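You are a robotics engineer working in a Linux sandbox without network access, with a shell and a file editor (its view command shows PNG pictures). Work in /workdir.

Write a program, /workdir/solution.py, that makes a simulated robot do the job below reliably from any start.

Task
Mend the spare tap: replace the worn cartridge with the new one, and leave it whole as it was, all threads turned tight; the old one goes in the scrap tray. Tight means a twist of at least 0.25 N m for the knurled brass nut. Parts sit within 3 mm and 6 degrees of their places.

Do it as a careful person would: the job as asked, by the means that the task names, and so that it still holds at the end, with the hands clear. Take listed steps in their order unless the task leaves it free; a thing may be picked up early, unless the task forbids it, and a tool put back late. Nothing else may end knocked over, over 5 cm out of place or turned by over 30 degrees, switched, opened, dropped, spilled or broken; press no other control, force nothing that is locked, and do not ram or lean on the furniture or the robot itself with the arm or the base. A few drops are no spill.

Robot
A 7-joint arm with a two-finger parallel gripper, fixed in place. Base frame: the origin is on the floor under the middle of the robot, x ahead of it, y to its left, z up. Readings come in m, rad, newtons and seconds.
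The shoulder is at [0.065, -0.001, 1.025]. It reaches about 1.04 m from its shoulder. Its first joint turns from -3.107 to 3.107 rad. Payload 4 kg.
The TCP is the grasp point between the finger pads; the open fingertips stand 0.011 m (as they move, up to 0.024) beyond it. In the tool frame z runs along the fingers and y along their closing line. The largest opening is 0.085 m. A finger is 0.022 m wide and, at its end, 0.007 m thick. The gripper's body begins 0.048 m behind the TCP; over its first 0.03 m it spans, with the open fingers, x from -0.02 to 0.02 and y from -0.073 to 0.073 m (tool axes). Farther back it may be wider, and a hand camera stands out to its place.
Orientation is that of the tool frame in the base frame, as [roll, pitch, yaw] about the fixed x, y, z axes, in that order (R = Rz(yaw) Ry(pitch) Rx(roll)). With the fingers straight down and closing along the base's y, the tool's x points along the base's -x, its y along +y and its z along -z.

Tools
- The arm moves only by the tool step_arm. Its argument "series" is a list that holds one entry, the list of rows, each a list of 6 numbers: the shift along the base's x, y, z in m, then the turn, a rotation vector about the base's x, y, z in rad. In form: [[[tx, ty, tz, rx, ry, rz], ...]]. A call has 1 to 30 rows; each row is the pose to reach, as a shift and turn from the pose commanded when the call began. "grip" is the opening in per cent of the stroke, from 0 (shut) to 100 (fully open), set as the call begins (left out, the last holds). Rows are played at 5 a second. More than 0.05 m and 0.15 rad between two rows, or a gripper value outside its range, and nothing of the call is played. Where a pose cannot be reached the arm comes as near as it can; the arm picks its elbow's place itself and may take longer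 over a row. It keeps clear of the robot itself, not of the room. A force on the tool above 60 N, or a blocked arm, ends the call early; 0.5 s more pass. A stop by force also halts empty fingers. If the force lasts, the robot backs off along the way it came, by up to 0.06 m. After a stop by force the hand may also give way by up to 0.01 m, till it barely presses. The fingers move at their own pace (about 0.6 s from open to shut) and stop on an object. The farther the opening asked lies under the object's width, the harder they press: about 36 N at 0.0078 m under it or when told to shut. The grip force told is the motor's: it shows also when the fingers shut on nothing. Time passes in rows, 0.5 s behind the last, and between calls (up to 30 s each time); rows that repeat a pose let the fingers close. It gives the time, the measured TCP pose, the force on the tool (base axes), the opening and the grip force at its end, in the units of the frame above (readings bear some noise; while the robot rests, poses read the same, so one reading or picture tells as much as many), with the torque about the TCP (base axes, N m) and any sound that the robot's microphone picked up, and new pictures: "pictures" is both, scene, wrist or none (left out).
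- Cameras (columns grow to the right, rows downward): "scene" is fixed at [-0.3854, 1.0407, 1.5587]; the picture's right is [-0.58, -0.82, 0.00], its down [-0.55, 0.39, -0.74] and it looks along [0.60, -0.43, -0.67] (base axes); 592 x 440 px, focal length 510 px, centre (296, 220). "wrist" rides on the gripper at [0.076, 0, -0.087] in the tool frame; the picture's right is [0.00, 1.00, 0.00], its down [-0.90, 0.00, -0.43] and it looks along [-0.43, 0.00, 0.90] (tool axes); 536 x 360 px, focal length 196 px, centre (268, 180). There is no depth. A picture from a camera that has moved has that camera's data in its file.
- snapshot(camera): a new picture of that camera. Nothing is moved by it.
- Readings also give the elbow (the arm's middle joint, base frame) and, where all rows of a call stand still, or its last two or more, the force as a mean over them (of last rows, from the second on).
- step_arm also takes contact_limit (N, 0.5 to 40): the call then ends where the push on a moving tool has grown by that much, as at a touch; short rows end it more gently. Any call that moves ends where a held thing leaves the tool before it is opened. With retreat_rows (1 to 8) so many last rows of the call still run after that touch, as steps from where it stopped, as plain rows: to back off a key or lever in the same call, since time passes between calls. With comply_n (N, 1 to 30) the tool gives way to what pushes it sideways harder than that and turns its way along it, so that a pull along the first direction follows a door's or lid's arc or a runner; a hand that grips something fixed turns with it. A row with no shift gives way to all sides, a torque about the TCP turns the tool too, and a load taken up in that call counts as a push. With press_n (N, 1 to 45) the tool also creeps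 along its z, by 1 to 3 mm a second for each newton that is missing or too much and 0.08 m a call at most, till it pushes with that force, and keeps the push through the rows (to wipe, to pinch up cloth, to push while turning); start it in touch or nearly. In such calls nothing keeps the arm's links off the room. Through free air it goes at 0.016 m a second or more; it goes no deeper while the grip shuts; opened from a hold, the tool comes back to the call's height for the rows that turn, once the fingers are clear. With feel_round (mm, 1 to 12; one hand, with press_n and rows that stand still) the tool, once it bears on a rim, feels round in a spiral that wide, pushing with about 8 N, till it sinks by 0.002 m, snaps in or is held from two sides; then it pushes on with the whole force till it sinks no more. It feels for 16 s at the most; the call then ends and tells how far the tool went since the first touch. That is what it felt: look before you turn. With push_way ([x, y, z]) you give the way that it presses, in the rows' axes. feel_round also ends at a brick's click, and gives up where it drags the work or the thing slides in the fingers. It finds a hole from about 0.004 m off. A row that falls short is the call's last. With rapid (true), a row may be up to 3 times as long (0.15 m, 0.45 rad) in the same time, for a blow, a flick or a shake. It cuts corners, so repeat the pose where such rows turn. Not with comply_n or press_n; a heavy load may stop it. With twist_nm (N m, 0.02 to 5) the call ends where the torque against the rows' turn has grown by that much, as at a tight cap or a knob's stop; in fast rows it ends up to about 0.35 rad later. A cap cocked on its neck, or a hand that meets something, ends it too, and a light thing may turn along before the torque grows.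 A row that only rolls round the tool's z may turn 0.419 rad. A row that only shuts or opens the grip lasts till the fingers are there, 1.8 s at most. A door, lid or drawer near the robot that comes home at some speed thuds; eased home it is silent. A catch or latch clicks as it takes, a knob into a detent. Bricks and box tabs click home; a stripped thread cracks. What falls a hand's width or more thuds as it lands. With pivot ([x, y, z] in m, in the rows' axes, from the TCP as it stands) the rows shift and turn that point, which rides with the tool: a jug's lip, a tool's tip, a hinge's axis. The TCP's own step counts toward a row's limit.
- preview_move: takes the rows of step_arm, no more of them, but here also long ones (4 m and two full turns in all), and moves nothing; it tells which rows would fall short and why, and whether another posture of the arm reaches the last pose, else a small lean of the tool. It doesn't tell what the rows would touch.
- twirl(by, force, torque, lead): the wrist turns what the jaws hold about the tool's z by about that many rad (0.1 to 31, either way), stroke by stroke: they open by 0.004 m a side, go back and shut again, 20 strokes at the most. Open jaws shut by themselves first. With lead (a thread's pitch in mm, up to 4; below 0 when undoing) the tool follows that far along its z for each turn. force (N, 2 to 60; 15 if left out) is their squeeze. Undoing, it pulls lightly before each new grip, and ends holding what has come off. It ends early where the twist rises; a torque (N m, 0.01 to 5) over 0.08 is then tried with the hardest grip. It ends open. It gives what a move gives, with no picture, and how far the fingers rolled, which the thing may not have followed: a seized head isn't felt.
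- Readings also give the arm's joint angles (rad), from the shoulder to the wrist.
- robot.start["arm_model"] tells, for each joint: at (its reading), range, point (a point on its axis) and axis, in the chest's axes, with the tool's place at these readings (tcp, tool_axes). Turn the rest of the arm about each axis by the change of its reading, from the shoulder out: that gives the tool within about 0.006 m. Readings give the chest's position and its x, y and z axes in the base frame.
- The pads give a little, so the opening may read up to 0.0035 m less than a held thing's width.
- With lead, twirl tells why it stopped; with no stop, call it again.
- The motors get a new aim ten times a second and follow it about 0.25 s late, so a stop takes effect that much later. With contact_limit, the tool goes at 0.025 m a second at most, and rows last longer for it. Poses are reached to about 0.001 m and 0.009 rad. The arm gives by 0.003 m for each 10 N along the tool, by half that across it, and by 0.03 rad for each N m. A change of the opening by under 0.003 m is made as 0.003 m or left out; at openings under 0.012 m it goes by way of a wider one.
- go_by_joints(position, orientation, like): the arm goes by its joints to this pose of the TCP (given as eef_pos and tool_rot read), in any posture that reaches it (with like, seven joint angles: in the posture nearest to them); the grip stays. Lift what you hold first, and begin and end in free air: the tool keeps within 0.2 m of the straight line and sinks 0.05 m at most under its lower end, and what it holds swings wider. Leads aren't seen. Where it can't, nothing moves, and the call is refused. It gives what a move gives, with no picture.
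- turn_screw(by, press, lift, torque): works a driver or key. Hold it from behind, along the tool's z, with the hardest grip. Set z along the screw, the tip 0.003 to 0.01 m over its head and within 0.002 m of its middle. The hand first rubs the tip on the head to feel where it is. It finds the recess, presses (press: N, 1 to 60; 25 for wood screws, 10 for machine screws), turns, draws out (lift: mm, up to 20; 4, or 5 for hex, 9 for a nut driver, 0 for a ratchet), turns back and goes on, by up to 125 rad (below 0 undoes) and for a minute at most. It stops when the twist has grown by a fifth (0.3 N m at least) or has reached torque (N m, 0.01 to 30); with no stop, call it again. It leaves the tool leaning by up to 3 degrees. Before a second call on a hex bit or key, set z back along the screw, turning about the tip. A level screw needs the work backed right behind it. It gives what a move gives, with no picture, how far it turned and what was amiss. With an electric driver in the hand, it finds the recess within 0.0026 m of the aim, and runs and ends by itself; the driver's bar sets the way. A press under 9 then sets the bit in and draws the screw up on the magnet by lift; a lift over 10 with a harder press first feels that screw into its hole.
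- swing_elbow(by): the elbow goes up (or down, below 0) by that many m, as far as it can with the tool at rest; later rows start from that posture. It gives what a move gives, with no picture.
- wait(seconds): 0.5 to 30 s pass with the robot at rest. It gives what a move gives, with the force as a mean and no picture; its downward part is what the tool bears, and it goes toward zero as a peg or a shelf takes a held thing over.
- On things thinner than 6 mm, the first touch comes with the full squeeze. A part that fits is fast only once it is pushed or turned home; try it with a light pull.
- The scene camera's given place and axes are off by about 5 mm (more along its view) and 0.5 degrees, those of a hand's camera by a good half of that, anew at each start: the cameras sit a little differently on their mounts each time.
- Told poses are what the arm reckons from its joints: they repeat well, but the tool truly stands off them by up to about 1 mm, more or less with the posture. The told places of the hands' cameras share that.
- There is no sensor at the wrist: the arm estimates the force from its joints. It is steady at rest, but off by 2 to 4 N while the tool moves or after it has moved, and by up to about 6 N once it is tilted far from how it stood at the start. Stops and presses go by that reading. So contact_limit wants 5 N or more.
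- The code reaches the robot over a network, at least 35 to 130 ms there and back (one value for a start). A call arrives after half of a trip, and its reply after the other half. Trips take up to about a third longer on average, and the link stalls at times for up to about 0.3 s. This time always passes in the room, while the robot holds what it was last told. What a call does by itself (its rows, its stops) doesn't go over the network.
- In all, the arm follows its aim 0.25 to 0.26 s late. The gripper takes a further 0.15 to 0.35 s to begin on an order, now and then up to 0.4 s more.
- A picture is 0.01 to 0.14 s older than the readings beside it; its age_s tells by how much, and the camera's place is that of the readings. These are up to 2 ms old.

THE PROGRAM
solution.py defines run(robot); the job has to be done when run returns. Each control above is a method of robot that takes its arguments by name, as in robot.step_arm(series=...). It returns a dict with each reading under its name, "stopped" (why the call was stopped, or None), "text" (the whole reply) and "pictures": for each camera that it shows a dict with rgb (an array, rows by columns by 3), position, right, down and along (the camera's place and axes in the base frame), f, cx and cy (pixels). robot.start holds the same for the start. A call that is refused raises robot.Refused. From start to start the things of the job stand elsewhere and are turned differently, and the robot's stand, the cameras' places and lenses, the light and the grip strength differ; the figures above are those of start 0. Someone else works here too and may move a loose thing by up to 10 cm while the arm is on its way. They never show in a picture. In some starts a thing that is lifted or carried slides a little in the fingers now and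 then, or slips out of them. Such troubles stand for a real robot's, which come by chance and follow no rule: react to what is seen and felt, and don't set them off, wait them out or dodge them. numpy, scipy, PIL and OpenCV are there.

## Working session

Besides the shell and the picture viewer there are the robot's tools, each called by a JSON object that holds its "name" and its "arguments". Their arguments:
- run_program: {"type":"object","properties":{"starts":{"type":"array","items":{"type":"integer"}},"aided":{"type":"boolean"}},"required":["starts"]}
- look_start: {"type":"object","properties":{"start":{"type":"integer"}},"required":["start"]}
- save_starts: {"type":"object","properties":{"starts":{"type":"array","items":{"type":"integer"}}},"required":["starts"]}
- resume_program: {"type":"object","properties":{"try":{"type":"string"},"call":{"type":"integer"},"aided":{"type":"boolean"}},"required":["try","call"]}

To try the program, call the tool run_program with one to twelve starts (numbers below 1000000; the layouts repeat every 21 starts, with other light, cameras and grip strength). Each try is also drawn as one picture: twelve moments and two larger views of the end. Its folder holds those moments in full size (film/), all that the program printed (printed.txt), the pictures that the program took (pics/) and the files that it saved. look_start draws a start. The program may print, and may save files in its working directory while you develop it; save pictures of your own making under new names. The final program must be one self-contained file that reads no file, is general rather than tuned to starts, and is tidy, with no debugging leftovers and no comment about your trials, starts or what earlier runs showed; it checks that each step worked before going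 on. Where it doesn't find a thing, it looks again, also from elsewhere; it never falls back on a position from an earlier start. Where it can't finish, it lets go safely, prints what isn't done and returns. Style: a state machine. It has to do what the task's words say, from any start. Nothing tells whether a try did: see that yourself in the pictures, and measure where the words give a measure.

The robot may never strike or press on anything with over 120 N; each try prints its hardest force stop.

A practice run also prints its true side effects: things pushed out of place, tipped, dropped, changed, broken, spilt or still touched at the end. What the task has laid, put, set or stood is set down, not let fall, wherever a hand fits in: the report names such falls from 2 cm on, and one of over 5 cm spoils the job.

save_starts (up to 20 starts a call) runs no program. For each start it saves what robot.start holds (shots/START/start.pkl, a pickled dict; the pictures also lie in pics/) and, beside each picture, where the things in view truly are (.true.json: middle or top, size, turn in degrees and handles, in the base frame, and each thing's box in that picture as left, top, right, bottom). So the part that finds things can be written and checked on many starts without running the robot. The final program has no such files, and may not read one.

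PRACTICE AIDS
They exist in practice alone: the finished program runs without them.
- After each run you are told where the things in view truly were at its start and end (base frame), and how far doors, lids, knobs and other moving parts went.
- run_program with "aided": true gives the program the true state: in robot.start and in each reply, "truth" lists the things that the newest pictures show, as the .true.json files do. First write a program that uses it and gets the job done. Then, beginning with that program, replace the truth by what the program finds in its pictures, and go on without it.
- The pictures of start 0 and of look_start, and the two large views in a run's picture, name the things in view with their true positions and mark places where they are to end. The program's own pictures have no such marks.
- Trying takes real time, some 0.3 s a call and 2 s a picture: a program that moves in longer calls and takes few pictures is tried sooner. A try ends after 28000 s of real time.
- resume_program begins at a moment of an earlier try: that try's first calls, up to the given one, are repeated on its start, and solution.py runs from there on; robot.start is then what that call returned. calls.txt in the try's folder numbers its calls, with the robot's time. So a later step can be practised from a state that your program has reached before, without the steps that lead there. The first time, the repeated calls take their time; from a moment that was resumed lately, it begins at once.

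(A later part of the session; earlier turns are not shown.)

```bash
cd /workdir; sed -n 860,1270p dev.py
```

```text
# ---------------------------------------------------------------- the table and what stands on it

@dataclass
class Grasp:
    tcp: np.ndarray
    heading: float
    lean: float
    gap: float              # the opening with which to go round the part
    hold: Hold
    cost: float             # of the regrasps that have to follow and of a poor grip, in m of room
    tolerance: float = .003  # by how much the opening may then differ from the part's width


def upright_grasps(part, rest, heading, lean):
    """The grasps of a standing part from a given side."""
    twist = wrap(heading_of(rest.axes[:, 0]) - heading) if part is LEVER else 0
    if lean < 0 or abs(math.sin(twist)) > .65:
        return
    foot = np.array([0, 0, part.grip])
    if lean:
        corner_to_foot = [min(.007, .75 * part.height), 0, -min(part.grip - FINGERTIP, .012)]
        foot = np.array([-.011, 0, FINGERTIP]) + frame(0, lean).T @ corner_to_foot
    for room, cost in ((part.room, 0), (.007, .008)):
        yield Grasp(rest.foot - frame(heading, lean) @ foot, heading, lean, part.width + room, Hold(foot, lean, twist),
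                    cost + .04 * bool(lean) + .02 * lean + .015 * abs(twist))


def toppled_grasps(part, rest, heading, lean):
    """The grasps of a toppled part from a given side, each with the lean that brings it nearest to upright."""
    tool = frame(heading, lean)
    handle, _, axis = (tool.T @ rest.axes).T
    by_its_ends = abs(axis[1]) > .71
    upright_at = math.atan2(axis[0], -axis[2])
    quarters = math.ceil((upright_at - STEEPEST - .2) / (math.pi / 2))
    ideal = upright_at - quarters * math.pi / 2
    if by_its_ends:
        quarters, ideal = 2, lean
    release, grip = min(ideal, STEEPEST), part.waist
    if part is LEVER and not by_its_ends and abs(handle[1]) > .65:
        grip = .001
    if part is LEVER and (handle[2] < -.5 or (axis[2] < -.5 if grip < part.waist else quarters % 2)):
        return
    middle = rest.foot + grip * rest.axes[:, 2]
    across = (rest.foot + part.shape.turned(rest.axes).cloud() - middle) @ tool[:, 1]
    middle, span = middle + (across.min() + across.max()) / 2 * tool[:, 1], np.ptp(across)
    up = frame(0, release)[2]
    lowest = ((rest.cloud(part) - middle) @ tool @ up).min()
    lowest_finger = (FINGERTIP * UP + np.outer([-.011, .011], ahead(0))) @ up
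    twist = heading_of(frame(0, release) @ handle)
    steps = min(abs(quarters), 1) * by_its_ends + bool(release > .2) if part is WORN else 1 + abs(quarters)
    askew = abs(axis[1]) * math.hypot(axis[0], axis[2])
    cost = .04 * steps + .06 * askew + .05 * (ideal - release) + .01 * abs(lean)
    for depth, shallow in ((.012, 0), (.017, .01), (.021, .025)):
        pads = np.array([0, 0, depth])
        fall = max(lowest + pads @ up - lowest_finger.min(), 0)
        for room, narrow in ((.018, 0), (.009, .008)):
            if span + .006 < STROKE:
                yield Grasp(middle - tool @ pads, heading, lean, min(span + room, STROKE),
                            Hold(pads + (lowest - fall) * up, release, twist, toppled=True),
                            cost + shallow + narrow + fall, .003 + abs(span - part.width))


class Bench:
    """What is known of where things are, and where the hand has room."""
    CELL = .005

    def __init__(self):
        self.tap = None         # the tap's axis, at table height
        self.spout = None       # the spout's heading
        self.handle = None      # the lever's heading while it is on the tap
        self.tray = None        # the corners of its rim
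        self.stack = list(AS_FOUND)
        self.loose = {}         # how each part rests that is off the tap
        self.misses = []        # places where the part in work could not be gripped or set down
        self.bumps = []         # headings from which the hand could not get at it
        xs = np.arange(-1.2, 1.2, self.CELL)
        self.cells = np.dstack([*np.meshgrid(xs, xs), np.full((len(xs), len(xs)), TABLE)])
        self.bare = np.zeros(self.cells.shape[:2], bool)
        self.from_edge = None   # maps of the distance from the table's edge
        self.from_tall = None   # and from unknown things on it, which may be tall

    @property
    def tray_floor(self):
        return at_height(self.tray.mean(0), TABLE + .004)

    def distances(self, free):
        return cv2.distanceTransform(free.astype('u1'), cv2.DIST_L2, 5) * self.CELL

    def read(self, chart, points):
        return sample(chart, (points[..., :2] - self.cells[0, 0, :2]) / self.CELL)

    def chart_table(self, views):
        bare = np.any([view.colour('wood', self.cells) > .55 for view in views], 0).astype('u1')
        self.bare = cv2.morphologyEx(bare, cv2.MORPH_CLOSE, np.ones((3, 3))) > 0
        broad = cv2.morphologyEx(self.bare.astype('u1'), cv2.MORPH_OPEN, np.ones((7, 7)))
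        rim = max(cv2.findContours(broad, cv2.RETR_EXTERNAL, cv2.CHAIN_APPROX_SIMPLE)[0], key=cv2.contourArea)
        table = cv2.fillConvexPoly(np.zeros_like(bare), cv2.convexHull(rim), 1) > 0
        self.bare &= table
        self.from_edge = self.distances(table)
        unknown = table & ~self.bare & (apart(self.cells, self.loose[NEW].foot) > .12) & (self.from_things() > .04)
        self.from_tall = self.distances(cv2.morphologyEx(unknown.astype('u1'), cv2.MORPH_OPEN, np.ones((7, 7))) == 0)

    def from_board(self, points):
        """Level distance."""
        local = (points - self.tap) @ spin(self.spout) - BOARD_MIDDLE
        return beyond(*np.moveaxis(np.abs(local[..., :2]) - BOARD_HALVES, -1, 0))

    def from_things(self, but=None):
        """A map of the level distance from the nearest known thing."""
        return np.min([self.from_board(self.cells), apart(self.cells, self.tray_floor) - .06]
                      + [from_segment(self.cells, a, b) - half - rounding
                         for a, b, half, _, rounding in self.bars(but)], 0)

    def bars(self, but=None):
        """The known things as solids round segments: two ends, half the breadth, half the height and a rounding."""
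        spout = [self.tap + x * ahead(self.spout) + z * UP for x, z in ((.02, .076), (.15, .12), (.168, .112))]
        bars = [(spout[0], spout[1], 0, 0, .012), (spout[2], spout[2], .013, .02, 0)]
        for radius, low, high in tap_shape(self.stack).drums:
            middle = self.tap + (low + high) / 2 * UP
            bars.append((middle, middle, radius, (high - low) / 2, 0))
        rim = [at_height(corner, TABLE + .015) for corner in self.tray]
        bars += [(rim[i - 1], rim[i], .002, .015, 0) for i in range(4)]
        for part, rest in self.loose.items():
            if part is not but:
                foot, top = rest.foot, rest.foot + part.height * rest.axes[:, 2]
                bars.append((foot, top, part.width / 2, part.height, 0))
                if part is LEVER:
                    bars.append((top, top + .08 * rest.axes[:, 0], 0, 0, .012))
        return bars

    def room(self, points, radii, bars):
        """How far balls are from the nearest thing; they may graze the table and the top of the board."""
        a, b, half, tall, rounding = (np.array(column) for column in zip(*bars))
        offsets = off_segment(points[..., None, :], a, b)
        things = (beyond(apart(offsets, 0) - half, np.abs(offsets[..., 2]) - tall) - rounding).min(-1) - radii
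        height = points[..., 2] - radii - TABLE + .0025
        board = np.maximum(self.from_board(points) - radii, 20 * (height - BOARD))
        return np.min([things, board, 20 * height, self.read(self.from_tall, points) - radii + .2 * height - .02], 0)

    def hand_room(self, tcp, heading, lean, gap, bars):
        """The least room that the hand has on its way to or from a pose."""
        tool, (middles, radii) = frame(heading, lean), hand(gap)
        return self.room(tcp + middles @ tool.T + way_out(tool), radii, bars).min()

    def over_tap(self, point):
        return apart(point, self.tap) < .045 and point[2] > TABLE + .1

    def seats(self, part, rest):
        """Whether the part sits straight on the tap."""
        return (rest.tilt == 0 and apart(rest.foot, self.tap) < .004
                and -.004 < rest.foot[2] - TABLE - part.seat < part.proud + .004)

    def credit(self, part, rest):
        """How likely a pose is: not at all if it is sunk into something, less if it needs a prop."""
        cloud = rest.cloud(part)
        heights = cloud[:, 2] - TABLE
        if self.over_tap(rest.middle(part)):
            return float(rest.middle(part)[2] > TABLE + part.seat + part.waist - .004)
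        clearance = np.minimum(np.maximum(self.from_board(cloud), heights - BOARD), heights).min()
        if clearance < -.007 or heights.min() > BOARD + .015 or apart(cloud, self.tap).min() < .02:
            return 0.0
        return .85 ** sum((clearance > .008, abs(math.sin(2 * rest.tilt)) > .4))

    def find(self, views, part, centre):
        """The likeliest pose of a part near centre."""
        credit = partial(self.credit, part)
        rest = find_anyhow(views, part, centre, credit)
        if rest.score > FAINT and np.abs(rest.middle(part) - centre).max() > .012:
            rest = max(rest, find_anyhow(views, part, rest.middle(part), credit), key=lambda rest: rest.score)
        return replace(rest, foot=rest.foot + max(TABLE - rest.cloud(part)[:, 2].min(), 0) * UP)

    def best_grasp(self, part):
        """Straight from above and roomy if it can be, and the room that the hand has for it."""
        rest, bars = self.loose[part], self.bars(part)
        outward, cloud = azimuth(rest.foot), rest.cloud(part)
        square = [heading_of(way) + k * math.pi / 2 for way in rest.axes.T[::2] for k in range(4)]
        turns = [*np.linspace(-2.2, 2.2, 23), *{np.clip(wrap(heading - outward), -2.85, 2.85) for heading in square}]
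        leans = (0,) if self.over_tap(rest.middle(part)) else (-.37, -.18, 0, *np.arange(.3, STEEPEST + .01, .1))
        grasps = [grasp for lean in leans for turn in turns
                  for grasp in (toppled_grasps if rest.tilt else upright_grasps)(part, rest, outward + turn, lean)]

        def price(grasp):
            return (grasp.cost + strain(grasp.tcp, grasp.heading, grasp.lean) + .002 * abs(grasp.heading - outward)
                    + .05 * sum(abs(wrap(grasp.heading - bump)) < .4 for bump in self.bumps))

        best = (-math.inf, None, None)
        for grasp in sorted(grasps, key=price):
            if ease(math.inf) - price(grasp) < best[0]:
                break
            if strain(grasp.tcp, grasp.heading, grasp.lean) > .17:
                continue
            shut = min(grasp.gap - .007, part.width)
            room = min(self.hand_room(grasp.tcp, grasp.heading, grasp.lean, gap, bars) for gap in (grasp.gap, shut))
            if grasp.lean:
                clear = self.room(cloud + way_out(frame(grasp.heading, grasp.lean)), 0, bars).min(1)
                room = min(room, clear.min() if clear.min() < min(clear[0], 0) else room)
            if room > -.006:
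                best = max(best, (ease(room) - price(grasp), grasp, room), key=lambda option: option[0])
        if best[1] is None:
            raise Stuck(f'the fingers cannot get at the {part.name}')
        return best[1:]

    def best_heading(self, part, hold, foot, bars):
        """How well a held part can be set down at foot, and the hand's heading for it."""
        def worth(heading):
            tcp = hold.tcp(foot, heading)
            room = self.hand_room(tcp, heading, hold.lean, min(part.width + part.room, STROKE), bars)
            if part is LEVER:
                handle = foot + np.outer([.045, .08], ahead(heading + hold.twist)) + .02 * UP
                room = min(room, self.room(handle, .01, bars).min())
            return ease(room) - strain(tcp, heading, hold.lean) - .002 * abs(heading - azimuth(foot))

        return max((worth(heading), heading) for heading in azimuth(foot) + np.linspace(-2.1, 2.1, 13))

    def free_spot(self, part, hold, near):
        """A roomy place on the bare table, well away from its edge, and the hand's heading for it."""
        room = np.minimum(self.distances(self.bare), self.from_things(part))
        from_tap = from_segment(self.cells, self.tap, self.tap + .17 * ahead(self.spout))
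        radius = apart(self.cells, SHOULDER)
        worth = (np.min([room, from_tap - .05, self.from_tall - .05], 0).clip(max=.09 if part is LEVER else .065)
                 + .25 * self.from_edge.clip(max=.24) - .03 * apart(self.cells, near) - .1 * (radius - .62).clip(0))
        usable = (radius < .68) & (radius > .36) & (room > .04)
        for miss in self.misses:
            usable &= apart(self.cells, miss) > .06
        spots, worth = self.cells[::4, ::4][usable[::4, ::4]], worth[::4, ::4][usable[::4, ::4]]
        bars, best = self.bars(part), (-math.inf, -math.inf, None, None)
        for i in np.argsort(-worth):
            if worth[i] + ease(math.inf) - .004 < best[0]:
                break
            fitness, heading = self.best_heading(part, hold, spots[i], bars)
            best = max(best, (worth[i] + fitness, fitness, spots[i], heading), key=lambda option: option[0])
        if best[1] < -.04:
            raise Stuck(f'there is no room to set the {part.name} down')
        return best[2:]


def ease(room):
    """What the hand's room is worth: up to 3 cm of it count, the first few mm of it most."""
    return min(12 * room - .06, 2 * room - .01, room + .005, .035)


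# ---------------------------------------------------------------- the job

class State(Enum):
    SURVEY = auto()
    CALIBRATE = auto()
    CHOOSE = auto()
    TAKE_OFF = auto()
    UNSCREW = auto()
    LOCATE = auto()
    SEARCH = auto()
    PICK_UP = auto()
    SET_DOWN = auto()
    SCRAP = auto()
    FIT = auto()
    TIGHTEN = auto()
    PRESS = auto()
    INSPECT = auto()
    RECOVER = auto()
    GIVE_UP = auto()
    LEAVE = auto()
    END = auto()


class Job:
    """Each state is the method of its name, which returns the next state."""

    def __init__(self, robot):
        self.robot = robot
        self.arm = Arm(robot)
        self.bench = Bench()
        self.mount = np.zeros(6)    # correction of the wrist camera's mount
        self.balance = None         # and of its colours
        self.far_views = []         # the overviews, first the one that showed the tap
        self.round = []             # poses that overlook the table between them, and how it looked from them at first
        self.first_round = []
        self.part = None            # the part being worked on
        self.last_seen = None       # where its middle was before it got away
        self.hold = None
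        self.home = list(AS_FOUND)  # parts on the tap that are known to be seated and fast
        self.undone = 0.0           # how far the nut is turned back from snug
        self.scrapped = False
        self.vain_searches = 0
        self.visits = Counter()

    def run(self):
        state = State.SURVEY
        while state is not State.END:
            self.visits[state, self.part] += 1
            ending = state in (State.GIVE_UP, State.LEAVE)
            try:
                if self.visits[state, self.part] > 12 and not ending:
                    raise Stuck(f'too many attempts at {state.name}')
                state = getattr(self, state.name.lower())()
            except (Mishap, Stuck, self.robot.Refused, ValueError) as trouble:
                print(f'{state.name}: {trouble}')
                self.arm.sync()
                if ending:
                    state = State.LEAVE if state is State.GIVE_UP else State.END
                else:
                    state = State.GIVE_UP if isinstance(trouble, Stuck) else State.RECOVER
        self.report()

    def report(self):
        left = [f'the {part.name} is not home on the tap' for part in MENDED if part not in self.home]
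        if not self.scrapped:
            left.append('the worn cartridge is not in the scrap tray')
        print('Not done: ' + '; '.join(left) + '.' if left else 'The tap is mended.')

    # ------------------------------------------------------------ looking

    def look(self):
        picture = self.arm.picture()
        if self.balance is None:
            self.balance = white_balance(picture)
        return View(picture, self.mount, self.balance)

    def look_down_on(self, point, heading, back=.045, aside=.08, z=CRUISE, lean=0.0):
        """Look down on a point, past whatever the hand holds; only the lever's handle calls for a step aside."""
        back += (z - point[2]) * math.tan(lean) / 2
        aside *= self.arm.load is LEVER
        self.arm.travel(at_height(point, z) + spin(heading) @ [-back, aside, 0], heading, lean)
        return self.look()

    def overviews(self, direction):
        """Views of the whole table from high up, first in the given direction and then to its sides."""
        for turn in (0, .5, -.5, 1, -1):
            self.arm.travel(lookout(direction + turn), direction + turn, .5, gap=None if self.arm.load else STROKE)
            yield self.look()

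    def wider_views(self, point):
        """Views in which to look again for a thing last seen at point, each with the area to search."""
        for turn in (0, 1.5):
            yield self.look_down_on(point, azimuth(point) + turn, z=CRUISE + .04), point, .16
        for view in self.overviews(azimuth(point)):
            yield view, at_height(view.eye, point[2]), .5

    def make_round(self):
        views = []
        for pose in self.round:
            self.arm.travel(*pose, gap=STROKE)
            views.append(self.look())
        return views

    def look_round(self, part, place):
        """Look at a place from three sides; returns the likeliest pose of the part there."""
        views, outward = [], azimuth(place)
        for turn in np.array([-1.5, 0, 1.5]) * math.copysign(1, -self.arm.wrist_roll) + .4 * self.vain_searches:
            heading = outward + turn
            above = at_height(place, max(CRUISE, place[2] + .09)) + .03 * ahead(heading)
            lean = .5 * ((place - within_reach(above, heading)) @ ahead(heading) > .05)
            self.arm.travel(above - .25 * lean * ahead(heading), heading, lean, gap=STROKE)
            views.append(self.look())
        return self.bench.find([view for view in views if view.shows(place)] or views, part, place)

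    def likely_places(self, part):
        """Where to look for a part that has got away: where it was, where the table has changed, on the tap."""
        bench = self.bench
        on_tap = bench.tap + (part.seat + part.waist + .014) * UP
        below = at_height(self.last_seen, TABLE + .02 + BOARD * (bench.from_board(self.last_seen) < 0))
        yield on_tap if bench.over_tap(self.last_seen) else below
        known = [post(bench.tap + .11 * UP, .03, .085)]
        known += [rest.cloud(other) for other, rest in bench.loose.items() if other is not part]
        cells = bench.cells[(bench.from_edge > 0) & (apart(bench.cells, SHOULDER) < 1.05)]
        places = changed_places(self.make_round(), self.first_round, part, cells, known)
        yield from islice(places, 1)
        if not bench.over_tap(self.last_seen):
            yield on_tap
        yield from islice(places, 2 + 2 * self.vain_searches)

    def find_tap(self, view, centre, reach, proud=0.0, play=.001):
        """Locate the tap, whose top part may stand proud of its seat; returns whether it was seen."""
        bench, stack = self.bench, self.bench.stack
        found = max((view.search(tap_shape(stack, by), centre, reach, play) for by in {0.0, proud}),
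                    key=lambda match: match.score)
        shift = math.inf if bench.tap is None else apart(found.point, bench.tap)
        if found.score < (LIKELY if reach > NEARBY or shift < .004 else SURE):
            return False
        moved = shift > NEARBY
        bench.tap = at_height(found.point, TABLE)
        if moved or self.arm.load is not LEVER:
            bench.spout = view.heading(SPOUT, found.point, *(() if moved else (bench.spout, .2)))
        if LEVER in stack:
            bench.handle = view.heading(HANDLE, found.point + LEVER.seat * UP)
        return True

    def work_heading(self):
        """The hand's heading over the tap: along the lever, else toward the spout as far as the reach allows."""
        bench, outward = self.bench, azimuth(self.bench.tap)
        if self.part is LEVER:
            heading = bench.handle if LEVER in bench.stack else bench.spout
            return outward + np.clip(wrap(heading - outward), -2.8, 2.8)
        return outward + np.clip(wrap(bench.spout - outward), -1.3, 1.3)

    def view_of_tap(self):
        if self.arm.load:
            return self.look_down_on(self.bench.tap, self.work_heading(), aside=.05)
        self.arm.travel(at_height(self.bench.tap, CRUISE - .01), self.work_heading(), gap=STROKE)
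        return self.look()

    def look_at_tap(self):
        """Go over the tap and locate it from close by, searching for it if it has been moved."""
        for _ in range(4):
            view = self.view_of_tap()
            if self.find_tap(view, self.bench.tap, NEARBY):
                return view
            if not any(self.find_tap(*area) for area in self.wider_views(self.bench.tap)):
                break
        raise Stuck('the tap is not to be seen')
```

```bash
cd /workdir; sed -n 1270,1670p dev.py
```

```text
    def find_on_tap(self, part):
        """Look whether the part sits straight on top of the tap; returns where its foot is, or None."""
        bench, view = self.bench, self.view_of_tap()
        seat = bench.tap + (part.seat + part.proud / 2) * UP
        if self.find_tap(view, bench.tap, NEARBY, proud=part.proud):
            found = view.search(part.shape, at_height(bench.tap, seat[2]), .005, .003)
            if found.score > SURE:
                return found.point
        rest = self.look_round(part, seat + (part.waist + .01) * UP)
        return rest.foot if rest.score > SURE and bench.seats(part, rest) else None

    def check_hold(self, view):
        """Measure how the part sits in the fingers, as it may have slid."""
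        if self.hold.toppled:
            return
        hold, score = measure_hold(view, self.part, self.hold, self.arm.tcp, self.arm.tool)
        if score > SURE:
            if abs(hold.lean - self.hold.lean) < .04:
                hold.lean = self.hold.lean
            self.hold = hold

    # ------------------------------------------------------------ handling

    def foot_height(self):
        return (self.arm.tcp + self.arm.tool @ self.hold.foot)[2]

    def lower_onto(self, foot, heading, clear):
        """Bring the held part over foot at height clear and lower it till it bears; returns how high it stays."""
        self.arm.move_exactly(self.hold.tcp(at_height(foot, clear), heading), heading, self.hold.lean)
        return self.sink_to(foot[2])

    def sink_to(self, level):
        """Lower the held part till it bears; returns how far above level it stays."""
        aim = self.arm.point - (self.foot_height() - level + self.hold.play - .001) * UP
        touched = self.arm.touch(aim)
        if touched and self.foot_height() > level + .003:
            touched = self.arm.touch(aim, 7)
        return self.foot_height() - level if touched or self.part is WASHER else -math.inf

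    def let_go(self):
        self.arm.set_gap(min(max(self.part.width, self.arm.reply['finger_gap']) + self.part.room, STROKE))

    def back_off(self):
        self.arm.move(self.arm.point - APPROACH * self.arm.axes[:, 2], step=.02)

    def free_hand(self):
        """Lower anything that is still in the fingers till it bears, let go and rise."""
        arm = self.arm
        arm.load = None
        if arm.pinches() and self.part not in self.bench.stack:
            arm.touch(at_height(arm.point, TABLE + FINGERTIP))
        self.let_go()
        if arm.tcp[2] < CRUISE - APPROACH:
            self.back_off()
        arm.rise()

    def lift(self, warily=False):
        """Lift the gripped part clear; returns the state that takes it on."""
        arm = self.arm
        clear = within_reach(arm.point - APPROACH * arm.axes[:, 2], arm.heading, arm.lean)
        if arm.move(clear, step=.01, **({'contact_limit': 10} if warily else {})):
            self.let_go()
            self.bench.bumps.append(arm.heading)
            raise Mishap(f'the {self.part.name} is caught')
        arm.rise()
        return self.destination()

    def destination(self):
        if self.part is WORN and self.hold.lean < .2:
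            return State.SCRAP
        return State.FIT if self.hold.fit_for_tap and WORN not in self.bench.stack else State.SET_DOWN

    def lose(self, last_seen):
        """Note that the part's whereabouts are unknown; returns the state that finds them out."""
        self.bench.stack = [other for other in self.bench.stack if other is not self.part]
        self.bench.loose.pop(self.part, None)
        self.last_seen = last_seen
        return State.SEARCH

    def nut_stroke(self, angle, point):
        """Turn the nut once through the wrist's range, from a fresh grip with the TCP at point."""
        arm = self.arm
        arm.load = None
        arm.roll(float(np.clip(-angle / 2 - arm.wrist_roll, -5.8, 5.8)), gap=NUT.width + .012)
        arm.move_exactly(point, lean=0)
        arm.grasp(NUT)
        arm.roll(angle, rise=PITCH * angle / (2 * math.pi))
        self.undone += angle

    def nut_point(self):
        rise = PITCH * np.clip(self.undone, 0, THREAD) / (2 * math.pi)
        return self.bench.tap + (NUT.seat + NUT.grip + rise) * UP

    # ------------------------------------------------------------ states

    def survey(self):
        bench = self.bench
        scene = self.robot.start['pictures']['scene']
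        wood = View(scene, np.zeros(6), white_balance(scene)).colour('wood', bench.cells) > .55
        wood &= np.abs(apart(bench.cells, SHOULDER) - .6) < .15
        direction = azimuth(bench.cells[wood].mean(0) if wood.any() else self.arm.tcp)
        self.arm.take_posture(direction)
        bench.tap = None
        for view in self.overviews(direction):
            below = at_height(view.eye, TABLE)
            first = bench.tap is None and self.find_tap(view, below, .35, play=.003)
            self.far_views.insert(0 if first else len(self.far_views), view)
            if bench.tray is None:
                bench.tray = view.tray()
            if NEW not in bench.loose:
                rest = find_standing(view, NEW, below + .003 * UP, .6, lambda point: view.wood_round(point) > .2)
                if rest.score > LIKELY:
                    bench.loose[NEW] = rest
            if bench.tap is not None and bench.tray is not None and NEW in bench.loose:
                return State.CALIBRATE
        raise Stuck('the tap, the tray and the new cartridge are not all to be seen')

    def calibrate(self):
        """Find the wrist camera's true mount from several views of the lever's hub, and chart the table."""
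        bench, outward = self.bench, azimuth(self.bench.tap)
        pictures = [self.far_views[0].picture]
        for inward, height, turn in ((.07, .30, 0), (.055, .22, 0), (.05, .22, -1.5), (0, .215, -1.5), (0, .215, 1.5)):
            self.arm.travel(bench.tap - inward * ahead(outward) + height * UP, outward + turn)
            pictures.append(self.arm.picture())
        for play in (.004, .001):
            views = [View(picture, self.mount, self.balance) for picture in pictures]
            fit = fit_mount(views, bench.tap, play)
            if fit is None:
                return State.SURVEY
            bench.tap, self.mount = fit
        bench.spout = bench.handle = views[1].heading(SPOUT.under(HANDLE.raised(LEVER.seat)), bench.tap)
        self.round = [(bench.tap + .3 * UP - .05 * ahead(outward) + .04 * ahead(outward + turn), outward + turn, 0)
                      for turn in (1.5, 0, -1.5)]
        self.round += [(lookout(outward + turn), outward + turn, .5) for turn in (-.5, 0, .5)]
        self.first_round = self.make_round()
        bench.chart_table(views + self.first_round)
        return State.CHOOSE

    def choose(self):
        stack = self.bench.stack
        if WORN in stack or stack and stack[-1] not in self.home:
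            self.part = stack[-1]
            return State.TAKE_OFF
        if stack == MENDED:
            return State.LEAVE
        self.part = MENDED[len(stack)] if self.scrapped else WORN
        return State.LOCATE

    def take_off(self):
        arm, bench, part = self.arm, self.bench, self.part
        if part in self.home:
            self.look_at_tap()
        elif self.find_on_tap(part) is None:
            return self.lose(bench.tap + part.seat * UP)
        self.hold = Hold(np.array([0, 0, part.grip]))
        point = self.nut_point() if part is NUT else bench.tap + (part.seat + part.grip) * UP
        arm.move_exactly(point + .03 * UP, self.work_heading(), 0, gap=part.width + part.room)
        if arm.move(point, hold=1, contact_limit=8) and arm.tcp[2] > point[2] + .004:
            raise Mishap(f'the fingers met something above the {part.name}')
        if part in self.home:
            self.home.remove(part)
        if part is NUT:
            return State.UNSCREW
        bench.stack.pop()
        bench.misses.append(bench.tap + part.seat * UP)
        arm.grasp(part)
        bench.misses.clear()
        return self.lift()

    def unscrew(self):
        arm = self.arm
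        for _ in range(10):
            self.nut_stroke(5.4, self.nut_point())
            if self.undone > THREAD + .5:
                if not arm.touch(arm.point + .014 * UP, 7):
                    self.bench.stack.pop()
                    self.undone = THREAD
                    return self.lift()
                arm.move(self.nut_point())
        raise Stuck('the nut does not come off')

    def locate(self):
        """Look from close by whether a loose part still stands where it was."""
        arm, bench, part = self.arm, self.bench, self.part
        grasp, known = bench.best_grasp(part)[0], bench.loose[part].foot
        stand = known + .02 * UP - .08 * frame(grasp.heading, grasp.lean)[:, 2]
        arm.travel(at_height(stand, max(known[2] + part.grip + APPROACH, TABLE + .10)), grasp.heading, grasp.lean,
                   gap=STROKE)
        rest = find_standing(self.look(), part, known, NEARBY)
        if rest.score < (FAINT if apart(rest.foot, known) < .004 else SURE):
            print(f'LOCATE: the {part.name} is not where it was')
            return self.lose(known)
        bench.loose[part] = rest
        return State.PICK_UP

    def search(self):
        """Find where and how a part rests that has got away."""
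        bench, part = self.bench, self.part

        def belief(rest):
            red_on_red = part is WASHER and apart(rest.foot, bench.tray_floor) < .1
            return rest.score * .85 ** (2 * red_on_red + sum(apart(rest.foot, miss) < NEARBY for miss in bench.misses))

        best = Rest(self.last_seen)
        for place in self.likely_places(part):
            best = max(best, self.look_round(part, place), key=belief)
            if belief(best) > CERTAIN:
                break
        if best.score < SURE - .03 * self.vain_searches:
            self.vain_searches += 1
            if self.vain_searches > 2:
                raise Stuck(f'the {part.name} is not to be seen')
            return State.SEARCH
        self.vain_searches = 0
        if bench.seats(part, best):
            bench.stack.append(part)
            return State.TAKE_OFF
        bench.loose[part] = best
        return State.PICK_UP

    def pick_up(self):
        arm, bench, part = self.arm, self.bench, self.part
        grasp, room = bench.best_grasp(part)
        rest, self.hold = bench.loose[part], grasp.hold
        bench.bumps.append(grasp.heading)
        above = grasp.tcp - APPROACH * frame(grasp.heading, grasp.lean)[:, 2]
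        heading = arm.go_over(above, grasp.heading, grasp.lean, grasp.gap)
        if room < CROWDED and arm.move(above, heading, grasp.lean, contact_limit=8, gap=grasp.gap):
            raise Mishap(f'the hand met something on its way to the {part.name}')
        arm.move_exactly(above, heading, grasp.lean, gap=grasp.gap)
        lies_flat = part is WASHER and not rest.tilt and not bench.over_tap(rest.foot)
        aim = grasp.tcp + .005 * lies_flat * UP
        if arm.move(aim, hold=1, contact_limit=8) and np.linalg.norm(arm.tcp - aim) > .004:
            raise Mishap(f'the fingers met something beside the {part.name}')
        if lies_flat:
            arm.touch(aim - .013 * UP, 5)
        bench.bumps.pop()
        bench.misses.append(rest.foot)
        arm.grasp(part, grasp.tolerance)
        bench.misses, bench.bumps = [], []
        del bench.loose[part]
        return self.lift(warily=room < CROWDED or bench.over_tap(rest.foot))

    def set_down(self):
        arm, bench, part = self.arm, self.bench, self.part
        spot, heading = bench.free_spot(part, self.hold, arm.point)
        bench.misses.append(spot)
        view = self.look_down_on(spot, heading, lean=min(max(self.hold.lean, 0), .6))
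        self.check_hold(view)
        hold = self.hold
        patch = np.vstack([circle(radius, 0, .006)[0] for radius in (.008, .02, .032)])
        if np.mean(view.colour('wood', spot + patch) > .02) < .8:
            return State.SET_DOWN
        arm.travel(hold.tcp(at_height(spot, TABLE + .10), heading), heading, hold.lean)
        if not -hold.play < self.lower_onto(spot, arm.heading, TABLE + .04) < (.025 if hold.toppled else .007):
            return State.SET_DOWN
        self.let_go()
        self.back_off()
        bench.misses.clear()
        if hold.toppled:
            return self.lose(spot)
        bench.loose[part] = Rest(spot, spin(heading + hold.twist))
        return State.CHOOSE

    def scrap(self):
        arm, bench, tray = self.arm, self.bench, self.bench.tray_floor
        view = self.look_down_on(tray, azimuth(tray), back=.065)
        self.check_hold(view)
        rims = (view.tray() for view, *_ in chain([[view]], self.wider_views(tray)))
        rim = next((rim for rim in rims if rim is not None), None)
        if rim is None:
            raise Stuck('the scrap tray is not to be seen')
        bench.tray = rim
        if apart(tray, bench.tray_floor) > .02:
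            return State.SCRAP
        tray = bench.tray_floor
        floor = tray - np.clip(apart(tray, SHOULDER) - .67, 0, .02) * ahead(azimuth(tray))
        beyond_reach = apart(floor, SHOULDER) - .69
        if beyond_reach > 0:
            self.hold.lean = max(self.hold.lean, math.asin(min(beyond_reach / WRIST, .8)) + .05)
        heading = bench.best_heading(WORN, self.hold, floor, bench.bars(WORN))[1]
        arm.travel(self.hold.tcp(at_height(floor, TABLE + .08), heading), heading, self.hold.lean)
        if not -self.hold.play < self.lower_onto(floor, arm.heading, TABLE + .04) < self.hold.play + .005:
            return State.SCRAP
        self.let_go()
        self.back_off()
        rest = find_standing(self.look_down_on(floor, azimuth(floor), back=.03, z=TABLE + .17), WORN, floor, NEARBY)
        if self.hold.toppled or rest.score < LIKELY:
            rest = self.look_round(WORN, floor + .02 * UP)
        if rest.score < LIKELY or apart(rest.middle(WORN), tray) > .05:
            return self.lose(floor)
        bench.loose[WORN], self.scrapped = rest, True
        return State.CHOOSE

    def fit(self):
        bench, part = self.bench, self.part
        self.check_hold(self.look_at_tap())
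        heading = self.work_heading()
        if part is LEVER:
            heading += wrap(bench.spout - self.hold.twist - heading)
        self.arm.move(within_reach(self.hold.tcp(bench.tap + (CRUISE - TABLE - part.grip) * UP, heading), heading),
                      heading, self.hold.lean)
        highest = tap_shape(bench.stack).top
        seat = bench.tap + (part.seat + part.proud) * UP
        excess = self.lower_onto(seat, heading, TABLE + highest + .008)
        if excess > .0035:
            self.arm.feel_for_hole()
            excess = self.foot_height() - seat[2]
        if excess > .0035:
            print(f'FIT: the {part.name} stays {1000 * excess:.0f} mm above its seat')
            self.arm.move(self.hold.tcp(bench.tap + (highest + .008) * UP, heading), step=.01)
            return State.FIT
        self.let_go()
        bench.stack.append(part)
        if part is NUT:
            return State.TIGHTEN
        return State.PRESS if part.press_gap else State.INSPECT

    def tighten(self):
        arm = self.arm
        while self.undone > 3:
            self.nut_stroke(-min(5.4, self.undone - 1.5), self.nut_point())
        arm.load = None
        self.undone, rolled = 0.0, None
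        for torque in TORQUES:
            arm.move_exactly(self.nut_point(), lean=0, gap=NUT.width + .012)
            rolled = arm.twirl(5 if rolled is None else 1, torque)
            if rolled is not None and rolled < .1:
                break
        arm.rise(CRUISE - .01)
        if rolled is None:
            raise Mishap('the nut does not take the torque')
        return State.INSPECT

    def press(self):
        arm, part = self.arm, self.part
        above = self.bench.tap + (part.seat + part.height + FINGERTIP) * UP
        arm.move(above + .012 * UP, lean=0, step=.01)
        arm.move_exactly(above + .012 * UP, gap=part.press_gap)
        arm.heard = ''
        arm.touch(above - .005 * UP, 5)
        for force in (15, 21, 27, 33):
            if 'snap' not in arm.heard:
                arm.move(hold=8, press_n=force)
        arm.sync()
        arm.move(arm.point + .02 * UP, gap=part.press_gap + .008)
        if 'snap' not in arm.heard:
            raise Mishap(f'the {part.name} did not snap home')
        return State.INSPECT

    def inspect(self):
        bench, part = self.bench, self.part
        foot = self.find_on_tap(part)
        if foot is None:
            print(f'INSPECT: the {part.name} does not sit straight on the tap')
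            return self.lose(bench.tap + part.seat * UP)
        if foot[2] > TABLE + part.seat + .0035:
            print(f'INSPECT: the {part.name} sits too high')
        elif part is LEVER and abs(wrap(bench.handle - bench.spout)) > .06:
            print('INSPECT: the lever does not point along the spout')
        else:
            self.home.append(part)
        return State.CHOOSE

    def recover(self):
        """Free the hand and find out where the part is."""
        arm, bench, part = self.arm, self.bench, self.part
        if part is None:
            return State.SURVEY
        carrying, lost_at = arm.holds_load() and part not in bench.stack, arm.tcp
        if not carrying:
            self.free_hand()
        arm.rise()
        if arm.fell_short:
            arm.straighten_up()
        if carrying:
            return self.destination()
        if part in bench.stack:
            return State.CHOOSE
        return self.lose(bench.loose[part].middle(part) if part in bench.loose else lost_at)

    def give_up(self):
        """Set down whatever is held."""
        for _ in range(4):
            if self.arm.holds_load() and self.part not in self.bench.stack:
                self.set_down()
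        if self.part:
            self.free_hand()
        return State.LEAVE

    def leave(self):
        arm = self.arm
        arm.rise()
        outward = azimuth(arm.point)
        arm.move(at_height(SHOULDER + .45 * ahead(outward), TABLE + .34), outward, 0, hold=1)
        return State.END


def run(robot):
    Job(robot).run()
```

```bash
cd /workdir; cat pl.sh; cat shim.py | head -80; cat drops.py; ls runs | tail -5; ls runs/*033* | head -20
```

```text
#!/bin/bash
# pl.sh run from-pattern n : compact log
grep -v -E '^   (search|cal|tray|TRUE)' runs/$1/log.txt | cut -c1-${4:-150} | awk -v p="$2" -v N="$3" '!d&&$0~p{n=N;d=1} n>0{print; n--}'


# ---- practice logging (not part of the final program)
import pickle as _pk, builtins as _bi, io as _io, time as _time
_NM={'lever':'tap lever','dome':'chrome dome','nut':'knurled brass nut','washer':'red washer','worn cartridge':'worn cartridge','new cartridge':'new cartridge'}
_PARTS={p.name:p for p in AS_FOUND+[NEW]}
_G=dict(n=0,T={},state='',job=None,calls=0,k=0)
def _log(*a):
    with open('log.txt','a') as f: _bi.print(*a,file=f)
def print(*a): _log(*a); _bi.print(str(a[0])[:110])
def _r(x,k=1): return np.round(np.asarray(x,float),k).tolist()
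def _true_foot(name):
    t=_G['T'].get(_NM[name])
    if not t: return None
    c=np.array(t['centre'],float)
    if name=='lever' and t['tilt']<20: c+=.032*ahead(math.radians(t['yaw']))
    return at_height(c,t['foot_top_z'][0]),t
def _state_of(j):
    b=j.bench
    return dict(mount=j.mount,balance=j.balance,load=j.arm.load and j.arm.load.name,load_gap=j.arm.load_gap,part=j.part and j.part.name,stack=[x.name for x in b.stack],tap=b.tap,spout=b.spout,handle=b.handle,tray=b.tray,
        loose={k.name:(v.foot,v.axes) for k,v in b.loose.items()},hold=j.hold and (j.hold.foot,j.hold.lean,j.hold.twist,j.hold.toppled),
        home=[x.name for x in j.home],undone=j.undone,scrapped=j.scrapped,round=j.round,last_seen=j.last_seen,misses=list(b.misses),bumps=list(b.bumps))
def _picture(self):
    r=self.robot.snapshot(camera='wrist'); _G['n']+=1; j=_G['job']
    T={t['name']:t for t in r.get('truth') or []}
    for k,t in T.items():
        o=_G.setdefault('O',{}).get(k); c=t.get('centre',t.get('top'))
        if o is not None and k in('spare tap','scrap','spares insert','tap leaflet') and np.linalg.norm(np.subtract(c,o))>.0025: _log('   MOVED',k,o,c,t['yaw'])
        _G['O'][k]=c
    _G['T']=T; p=r['pictures']['wrist']
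    _pk.dump(dict(pic=p,pos=self.tcp,tool=self.tool,gap=self.reply['finger_gap'],truth=r.get('truth'),**_state_of(j)),
        open(f"{_G['n']:03d}_{_G['state']}_{j.part.name.split()[0] if j.part else ''}.pkl",'wb'))
    return p
Arm.picture=_picture
def _wrap(cls,name,after):
    f=getattr(cls,name)
    def g(*a,**k):
        r=f(*a,**k); after(r,*a,**k); return r
    setattr(cls,name,g)
def _state(name):
    f=getattr(Job,name)
    def g(self):
        _G['job']=self; _G['state']=name
        if name!='choose': _log(f"[{self.arm.reply['t']}] {name} {self.part.name if self.part else ''} (pic {_G['n']+1})")
        return f(self)
    setattr(Job,name,g)
for _s in State:
    if _s is not State.END: _state(_s.name.lower())
_wrap(View,'search',lambda r,v,sh,c,reach,*a,**k: _log('   search',round(reach,3),round(float(r.score),2),round(1000*float(apart(r.point,c))),'z',round(r.point[2],4)))
def _tap(r,j,*a,**k):
    t=_G['T'].get('spare tap')
    if r and t:
        y=math.radians(t['yaw']); c=np.array(t['centre'])+.0535*ahead(y)
        _log('   tap',_r(j.bench.tap[:2],4),'err',_r((j.bench.tap-c)[:2]*1000),'spout err',round(math.degrees(wrap(j.bench.spout-y-math.pi)),1),len(j.bench.stack))
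    elif r: _log('   tap',_r(j.bench.tap[:2],4),round(math.degrees(j.bench.spout),1),round(math.degrees(wrap(j.bench.handle-j.bench.spout)),1),len(j.bench.stack))
_wrap(Job,'find_tap',_tap)
def _rest(kind,part,r,b=None):
    t=_G['T'].get(_NM[part.name]); c=r.foot+r.axes@([.032,0,.0165] if part is LEVER else [0,0,part.height/2])
    _log('  ',kind,part.name,round(float(r.score),2),_r(r.middle(part),3),*(('tapframe',_r((r.middle(part)-b.tap)@spin(b.spout)*1000,0)) if b else ()),'tilt',round(math.degrees(r.tilt)),*(('err',_r((c-t['centre'])*1000),'tilt',t['tilt']) if t else ()))
_wrap(Bench,'find',lambda r,b,v,p,c:_rest(f'find{len(v)}',p,r,b))
_fs=find_standing
def find_standing(view,part,*a,**k):
    r=_fs(view,part,*a,**k); _rest('standing',part,r); return r
_mh=measure_hold
def measure_hold(view,part,guess,tcp,tool):
    h,s=_mh(view,part,guess,tcp,tool); t=_true_foot(part.name)
    _log('   hold',round(s,2),'d',_r((h.foot-guess.foot)*1000),_r(np.degrees([h.lean-guess.lean,h.twist])),*(('err',_r(tool.T@(tcp+tool@h.foot-t[0])*1000),'tilt',t[1]['tilt']) if t else ()))
    return h,s
_wrap(Job,'sink_to',lambda r,j,*a: _log('   lowered, excess',round(r*1000,1),'gap',j.arm.reply['finger_gap'],j.arm.reply['finger_force'],'F',j.arm.reply['force']))
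_wrap(Arm,'feel_for_hole',lambda r,a: print('felt '+str(a.reply['t'])+' '+str(a.reply['eef_pos'])+str(a.reply['force'])+' '+' '.join(l for l in a.reply['text'].splitlines() if not l.startswith(('t:','eef','tool_rot','force','moment','finger','joint','elbow','chest','truth')))))
_wrap(Bench,'free_spot',lambda r,b,p,h,n: _log('   spot',_r(r[0],3),'radius',round(float(apart(r[0],SHOULDER)),3),'edge',_r(b.read(b.from_edge,r[0]),3),'tall',_r(b.read(b.from_tall,r[0]),3),'turn',round(r[1]-azimuth(r[0]),2),'ease',_r(b.best_heading(p,h,r[0],b.bars(p))[0],3)))
_wrap(Bench,'best_grasp',lambda r,b,p: _log('   grasp turn',round(r[0].heading-azimuth(r[0].tcp),2),'lean',round(r[0].lean,2),'release',round(r[0].hold.lean,2),'gap',round(r[0].gap,3),'room',round(r[1],3),'r',round(float(apart(r[0].tcp,SHOULDER)),2)))
def _chart(r,b,v):
    im=np.dstack([b.bare*120,(b.from_edge>0)*80,(b.from_tall==0)*255]).astype('u1'); cv2.imwrite('chart.png',im[::-1])
_wrap(Bench,'chart_table',_chart)
_rec=Job.recover
def _recover(j):
    _log('   at',j.arm.reply['eef_pos'],j.arm.reply['finger_gap'],j.arm.reply['finger_force'],(j.arm.reply['stopped'] or '')[:50],[l for l in j.arm.reply['text'].splitlines() if l.startswith('heard')])
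    if _G['T']:
        r=j.robot.snapshot(camera='scene'); _log('   ',[(t['centre'],t['yaw'],t['tilt']) for t in r.get('truth') or [] if j.part and t['name']==_NM[j.part.name]])


# ---- stress test of the recovery (practice only): the harness itself opens the fingers now and then
import random as _rnd
_R=_rnd.Random(); _D=dict(n=0,carry=False); _PDROP=.3
_lift0=Job.lift; _move0=Arm.move
def _lift(j,warily=False):
    a=j.arm; _D['carry']=False
    if _D['n']<3 and not j.hold.toppled and not warily and _R.random()<_PDROP:
        _D['n']+=1
        if _R.random()<.45:
            top=CRUISE-a.point[2]
            a.move(within_reach(a.point+min(.04,top)*UP,a.heading,a.lean),step=.01)
            h=_R.uniform(0,max(top-.04,0))
            a.move(within_reach(a.point+[_R.gauss(0,.002),_R.gauss(0,.002),h],a.heading,a.lean),lean=a.lean+_R.gauss(0,.04))
            print(f'DROP {j.part.name} on the rise at {_r(a.tcp,3)}')
            a.move(hold=4,gap=j.part.width+.006)
        else: _D['carry']=True
    return _lift0(j,warily)
def _move(a,point=None,*x,**k):
    if _D['carry'] and a.load and point is not None and apart(point,a.point)>.03:
        _D['carry']=False
        _move0(a,a.point+min(_R.uniform(0,1.3),1)*(point-a.point))
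        print(f'DROP {a.load.name} on the way at {_r(a.tcp,3)}')
        k.update(gap=a.load.width+.006,hold=4)
    return _move0(a,point,*x,**k)
Job.lift=_lift; Arm.move=_move
033_start144
033_start145
033_start146
033_start147
034_start147
runs/033_start136:
001_survey_.pkl
002_calibrate_.pkl
003_calibrate_.pkl
004_calibrate_.pkl
005_calibrate_.pkl
006_calibrate_.pkl
007_calibrate_.pkl
008_calibrate_.pkl
009_calibrate_.pkl
010_calibrate_.pkl
011_calibrate_.pkl
012_calibrate_.pkl
013_take_off_lever.pkl
014_set_down_lever.pkl
015_take_off_dome.pkl
016_set_down_dome.pkl
017_take_off_nut.pkl
018_search_nut.pkl
019_search_nut.pkl
```

```bash
cd /workdir; for d in runs/033_start*; do n=$(grep -c 'unscrew' $d/log.txt); echo $d $n $(grep -c 'DROP nut' $d/log.txt); done; sed -n 80,140p shim.py; ./pl.sh 033_start136 'DROP nut' 25; ./pl.sh 033_start137 'DROP nut' 25; ls runs/034_start147 | head -30; tail -30 runs/034_start147/printed.txt | cut -c1-200
```

```text
runs/033_start136 2 1
runs/033_start137 2 2
runs/033_start138 1 0
runs/033_start139 1 0
runs/033_start140 1 0
runs/033_start141 1 0
runs/033_start142 1 0
runs/033_start143 2 1
runs/033_start144 1 0
runs/033_start145 1 0
runs/033_start146 1 0
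runs/033_start147 2 1
        r=j.robot.snapshot(camera='scene'); _log('   ',[(t['centre'],t['yaw'],t['tilt']) for t in r.get('truth') or [] if j.part and t['name']==_NM[j.part.name]])
    return _rec(j)
Job.recover=_recover
_wrap(View,'tray',lambda r,v: _log('   tray',None if r is None else _r(r.mean(0),3),_G['T'].get('scrap',{}).get('top','')))
_wrap(Arm,'twirl',lambda r,a,*k: _log('   twirl',k,r,a.reply['t'],[l for l in a.reply['text'].splitlines() if l.startswith(('fingers','stro','heard'))],a.reply['eef_pos'],a.reply['moment']))
_wrap(Arm,'roll',lambda r,a,ang,**k: a.load and _log('   roll',round(ang,2),a.reply['t'],'j',a.reply['joint angles'][2],a.wrist_roll,a.reply['eef_pos'],a.reply['force'],a.reply['moment'][2],a.reply['finger_gap']))
def _play(r,a,*x,**k):
    e=[l for l in a.reply['text'].splitlines() if l.startswith(('heard','out of'))]
    if e: _log('     ',e,k.get('press_n',''),a.reply['eef_pos'])
_wrap(Arm,'play',_play)
_ls=least_squares
def least_squares(*a,**k):
    r=_ls(*a,**k); _log('   cal',_r(r.x[:2],4),_r(r.x[2:]*1000),_r(r.fun[:-6]*.25)); return r
def _insp(r,j):
    t=_true_foot(j.part.name); T=_G['T'].get('spare tap')
    if t and T: _log('   TRUE',t[1]['foot_top_z'],'tilt',t[1]['tilt'],'yaw-tap',round(math.degrees(wrap(math.radians(t[1]['yaw']-T['yaw'])))))
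_wrap(Job,'inspect',_insp)
def _joints(r,a,*x,**k):
    if hasattr(a,'lean'):
        with open('joints.txt','a') as f: _bi.print(a.reply['t'],_G['state'],_r(a.reply['joint angles'],2),'az',round(azimuth(a.tcp),2),'r',round(float(apart(a.tcp,SHOULDER)),2),'z',round(a.tcp[2],2),'turn',round(wrap(math.atan2(a.tool[0,1],-a.tool[1,1])-azimuth(a.tcp)),2),'lean',round(math.atan2(a.tool[2,0],-a.tool[2,2]),2),file=f)
_wrap(Arm,'take_reading',_joints)
DROP nut on the rise at [0.52, 0.418, 0.962]
UNSCREW: the nut slipped out of the fingers
   at [0.5209, 0.4179, 0.9626] 0.0548 0.1  []
    [([0.521, 0.419, 0.882], 54.0, 0)]
[219.3] recover nut (pic 18)
[221.5] search nut (pic 18)
   find3 nut 0.38 [0.521, 0.419, 0.883] tapframe [-0.0, -0.0, 143.0] tilt 0 err [0.4, 0.1, -0.6] tilt 0
   find3 nut 0.14 [0.322, 0.536, 0.76] tapframe [205.0, 107.0, 20.0] tilt 0 err [-199.4, 116.6, -122.9] tilt 0
   find3 nut 0.13 [0.322, 0.668, 0.767] tapframe [317.0, 36.0, 27.0] tilt 90 err [-200.1, 249.3, -114.5] tilt 0
[303.7] take_off nut (pic 33)
   tap [0.5213, 0.4193] err [0.9, 0.7] spout err 0.4 3
[314.6] unscrew nut (pic 34)
   roll 5.4 329.1 j -0.183 2.559 [0.5219, 0.4202, 0.8929] [0.5, 4.7, 1.5] -0.46 0.0488
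   roll 5.4 348.1 j -0.188 2.7 [0.5206, 0.4221, 0.8941] [3.2, 5.0, 0.4] -0.35 0.0488
   roll 5.4 366.4 j -0.187 2.681 [0.5199, 0.4221, 0.8937] [-0.4, 4.4, 0.0] -0.66 0.048
   roll 5.4 384.8 j -0.19 2.705 [0.5207, 0.421, 0.8935] [2.0, 4.1, 0.5] -0.24 0.0484
   roll 5.4 402.9 j -0.199 2.691 [0.5217, 0.4216, 0.8942] [2.6, 2.9, 2.7] -0.31 0.0484
   roll 5.4 420.8 j -0.23 2.683 [0.521, 0.4221, 0.8945] [1.8, 5.2, 1.1] -0.34 0.0488
   roll 5.4 440.3 j -0.161 2.7 [0.5206, 0.4219, 0.8941] [0.4, 6.4, 0.8] -0.5 0.0484
[444.5] set_down nut (pic 34)
   spot [0.56, 0.26, 0.74] radius 0.564 edge 0.095 tall 0.465 turn 0.0 ease 0.035
   MOVED spare tap [0.492, 0.464, 0.806] [0.471, 0.442, 0.806] -23.0
   hold 0.58 d [0.6, 0.7, 3.1] [0.9, 0.0] err [0.2, 0.6, 0.8] tilt 0
   lowered, excess -inf gap 0.0484 29.5 F [-0.5, 0.6, 6.4]
[462.2] set_down nut (pic 35)
DROP nut on the rise at [0.26, 0.584, 0.952]
UNSCREW: the nut slipped out of the fingers
   at [0.2595, 0.5839, 0.9517] 0.0542 0.0  []
    [([0.258, 0.582, 0.882], 128.0, 0)]
[229.8] recover nut (pic 18)
[232.0] search nut (pic 18)
   find3 nut 0.38 [0.258, 0.583, 0.883] tapframe [1.0, -0.0, 143.0] tilt 0 err [-0.2, 0.7, -0.5] tilt 0
   find3 nut 0.0 [0.255, 0.571, 0.793] tapframe [5.0, 11.0, 53.0] tilt 101 err [-3.5, -11.9, -88.8] tilt 0
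[296.0] take_off nut (pic 30)
   tap [0.2576, 0.5832] err [-0.7, 1.5] spout err 0.0 3
[316.0] unscrew nut (pic 31)
   roll 5.4 329.5 j -0.374 2.529 [0.2559, 0.5839, 0.8932] [-1.9, 2.4, -1.4] -0.88 0.0483
   roll 5.4 346.3 j -0.417 2.69 [0.2574, 0.5832, 0.893] [0.4, -1.1, 0.3] -0.18 0.0483
   roll 5.4 365.4 j -0.421 2.691 [0.2595, 0.5828, 0.8938] [2.8, -1.8, -0.3] -0.7 0.0479
   roll 5.4 384.9 j -0.426 2.704 [0.2546, 0.5891, 0.8939] [-2.9, 8.2, -0.4] -0.22 0.0465
   roll 5.4 404.0 j -0.421 2.697 [0.2658, 0.5861, 0.8941] [2.3, 7.2, -0.1] -0.15 0.0483
[408.2] set_down nut (pic 31)
   spot [0.4, 0.58, 0.74] radius 0.672 edge 0.354 tall 0.199 turn -1.4 ease 0.032
DROP nut on the way at [0.366, 0.596, 0.97]
SET_DOWN: the nut slipped out of the fingers
   at [0.3658, 0.5959, 0.971] 0.0542 0.0  ['heard: thud']
    [([0.4, 0.566, 0.755], -53.0, 180)]
[415.4] recover nut (pic 31)
[416.8] search nut (pic 31)
   MOVED spare tap [0.205, 0.577, 0.806] [0.241, 0.533, 0.806] 66.0
calls.txt
film
film.png
pics
printed.txt
solution.py
start [0.3107, 0.5243, 0.8921] [-1.9, -0.7, 1.5] -0.07 0.0487 -2.279  []
pull [0.3107, 0.5244, 0.8923] [-1.6, 0.3, 0.4] -0.2 0.0487 -2.279 stopped in row 3: the force on the tool  []
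wait [0.3107, 0.5243, 0.8921] [-1.6, 0.4, 0.5] -0.22 0.0487 -2.279  []
wait [0.3107, 0.5243, 0.8921] [-1.6, 0.4, 0.5] -0.21 0.0487 -2.279  []
wait [0.3107, 0.5243, 0.8921] [-1.6, 0.4, 0.5] -0.21 0.0487 -2.279  []
pull [0.3107, 0.524, 0.9025] [-0.7, -0.1, -0.7] -0.17 0.0487 -2.288  []
[('spare tap', [0.288, 0.573, 0.806], -65.0, 0), ('knurled brass nut', [0.31, 0.524, 0.892], 49.0, 0)]
```

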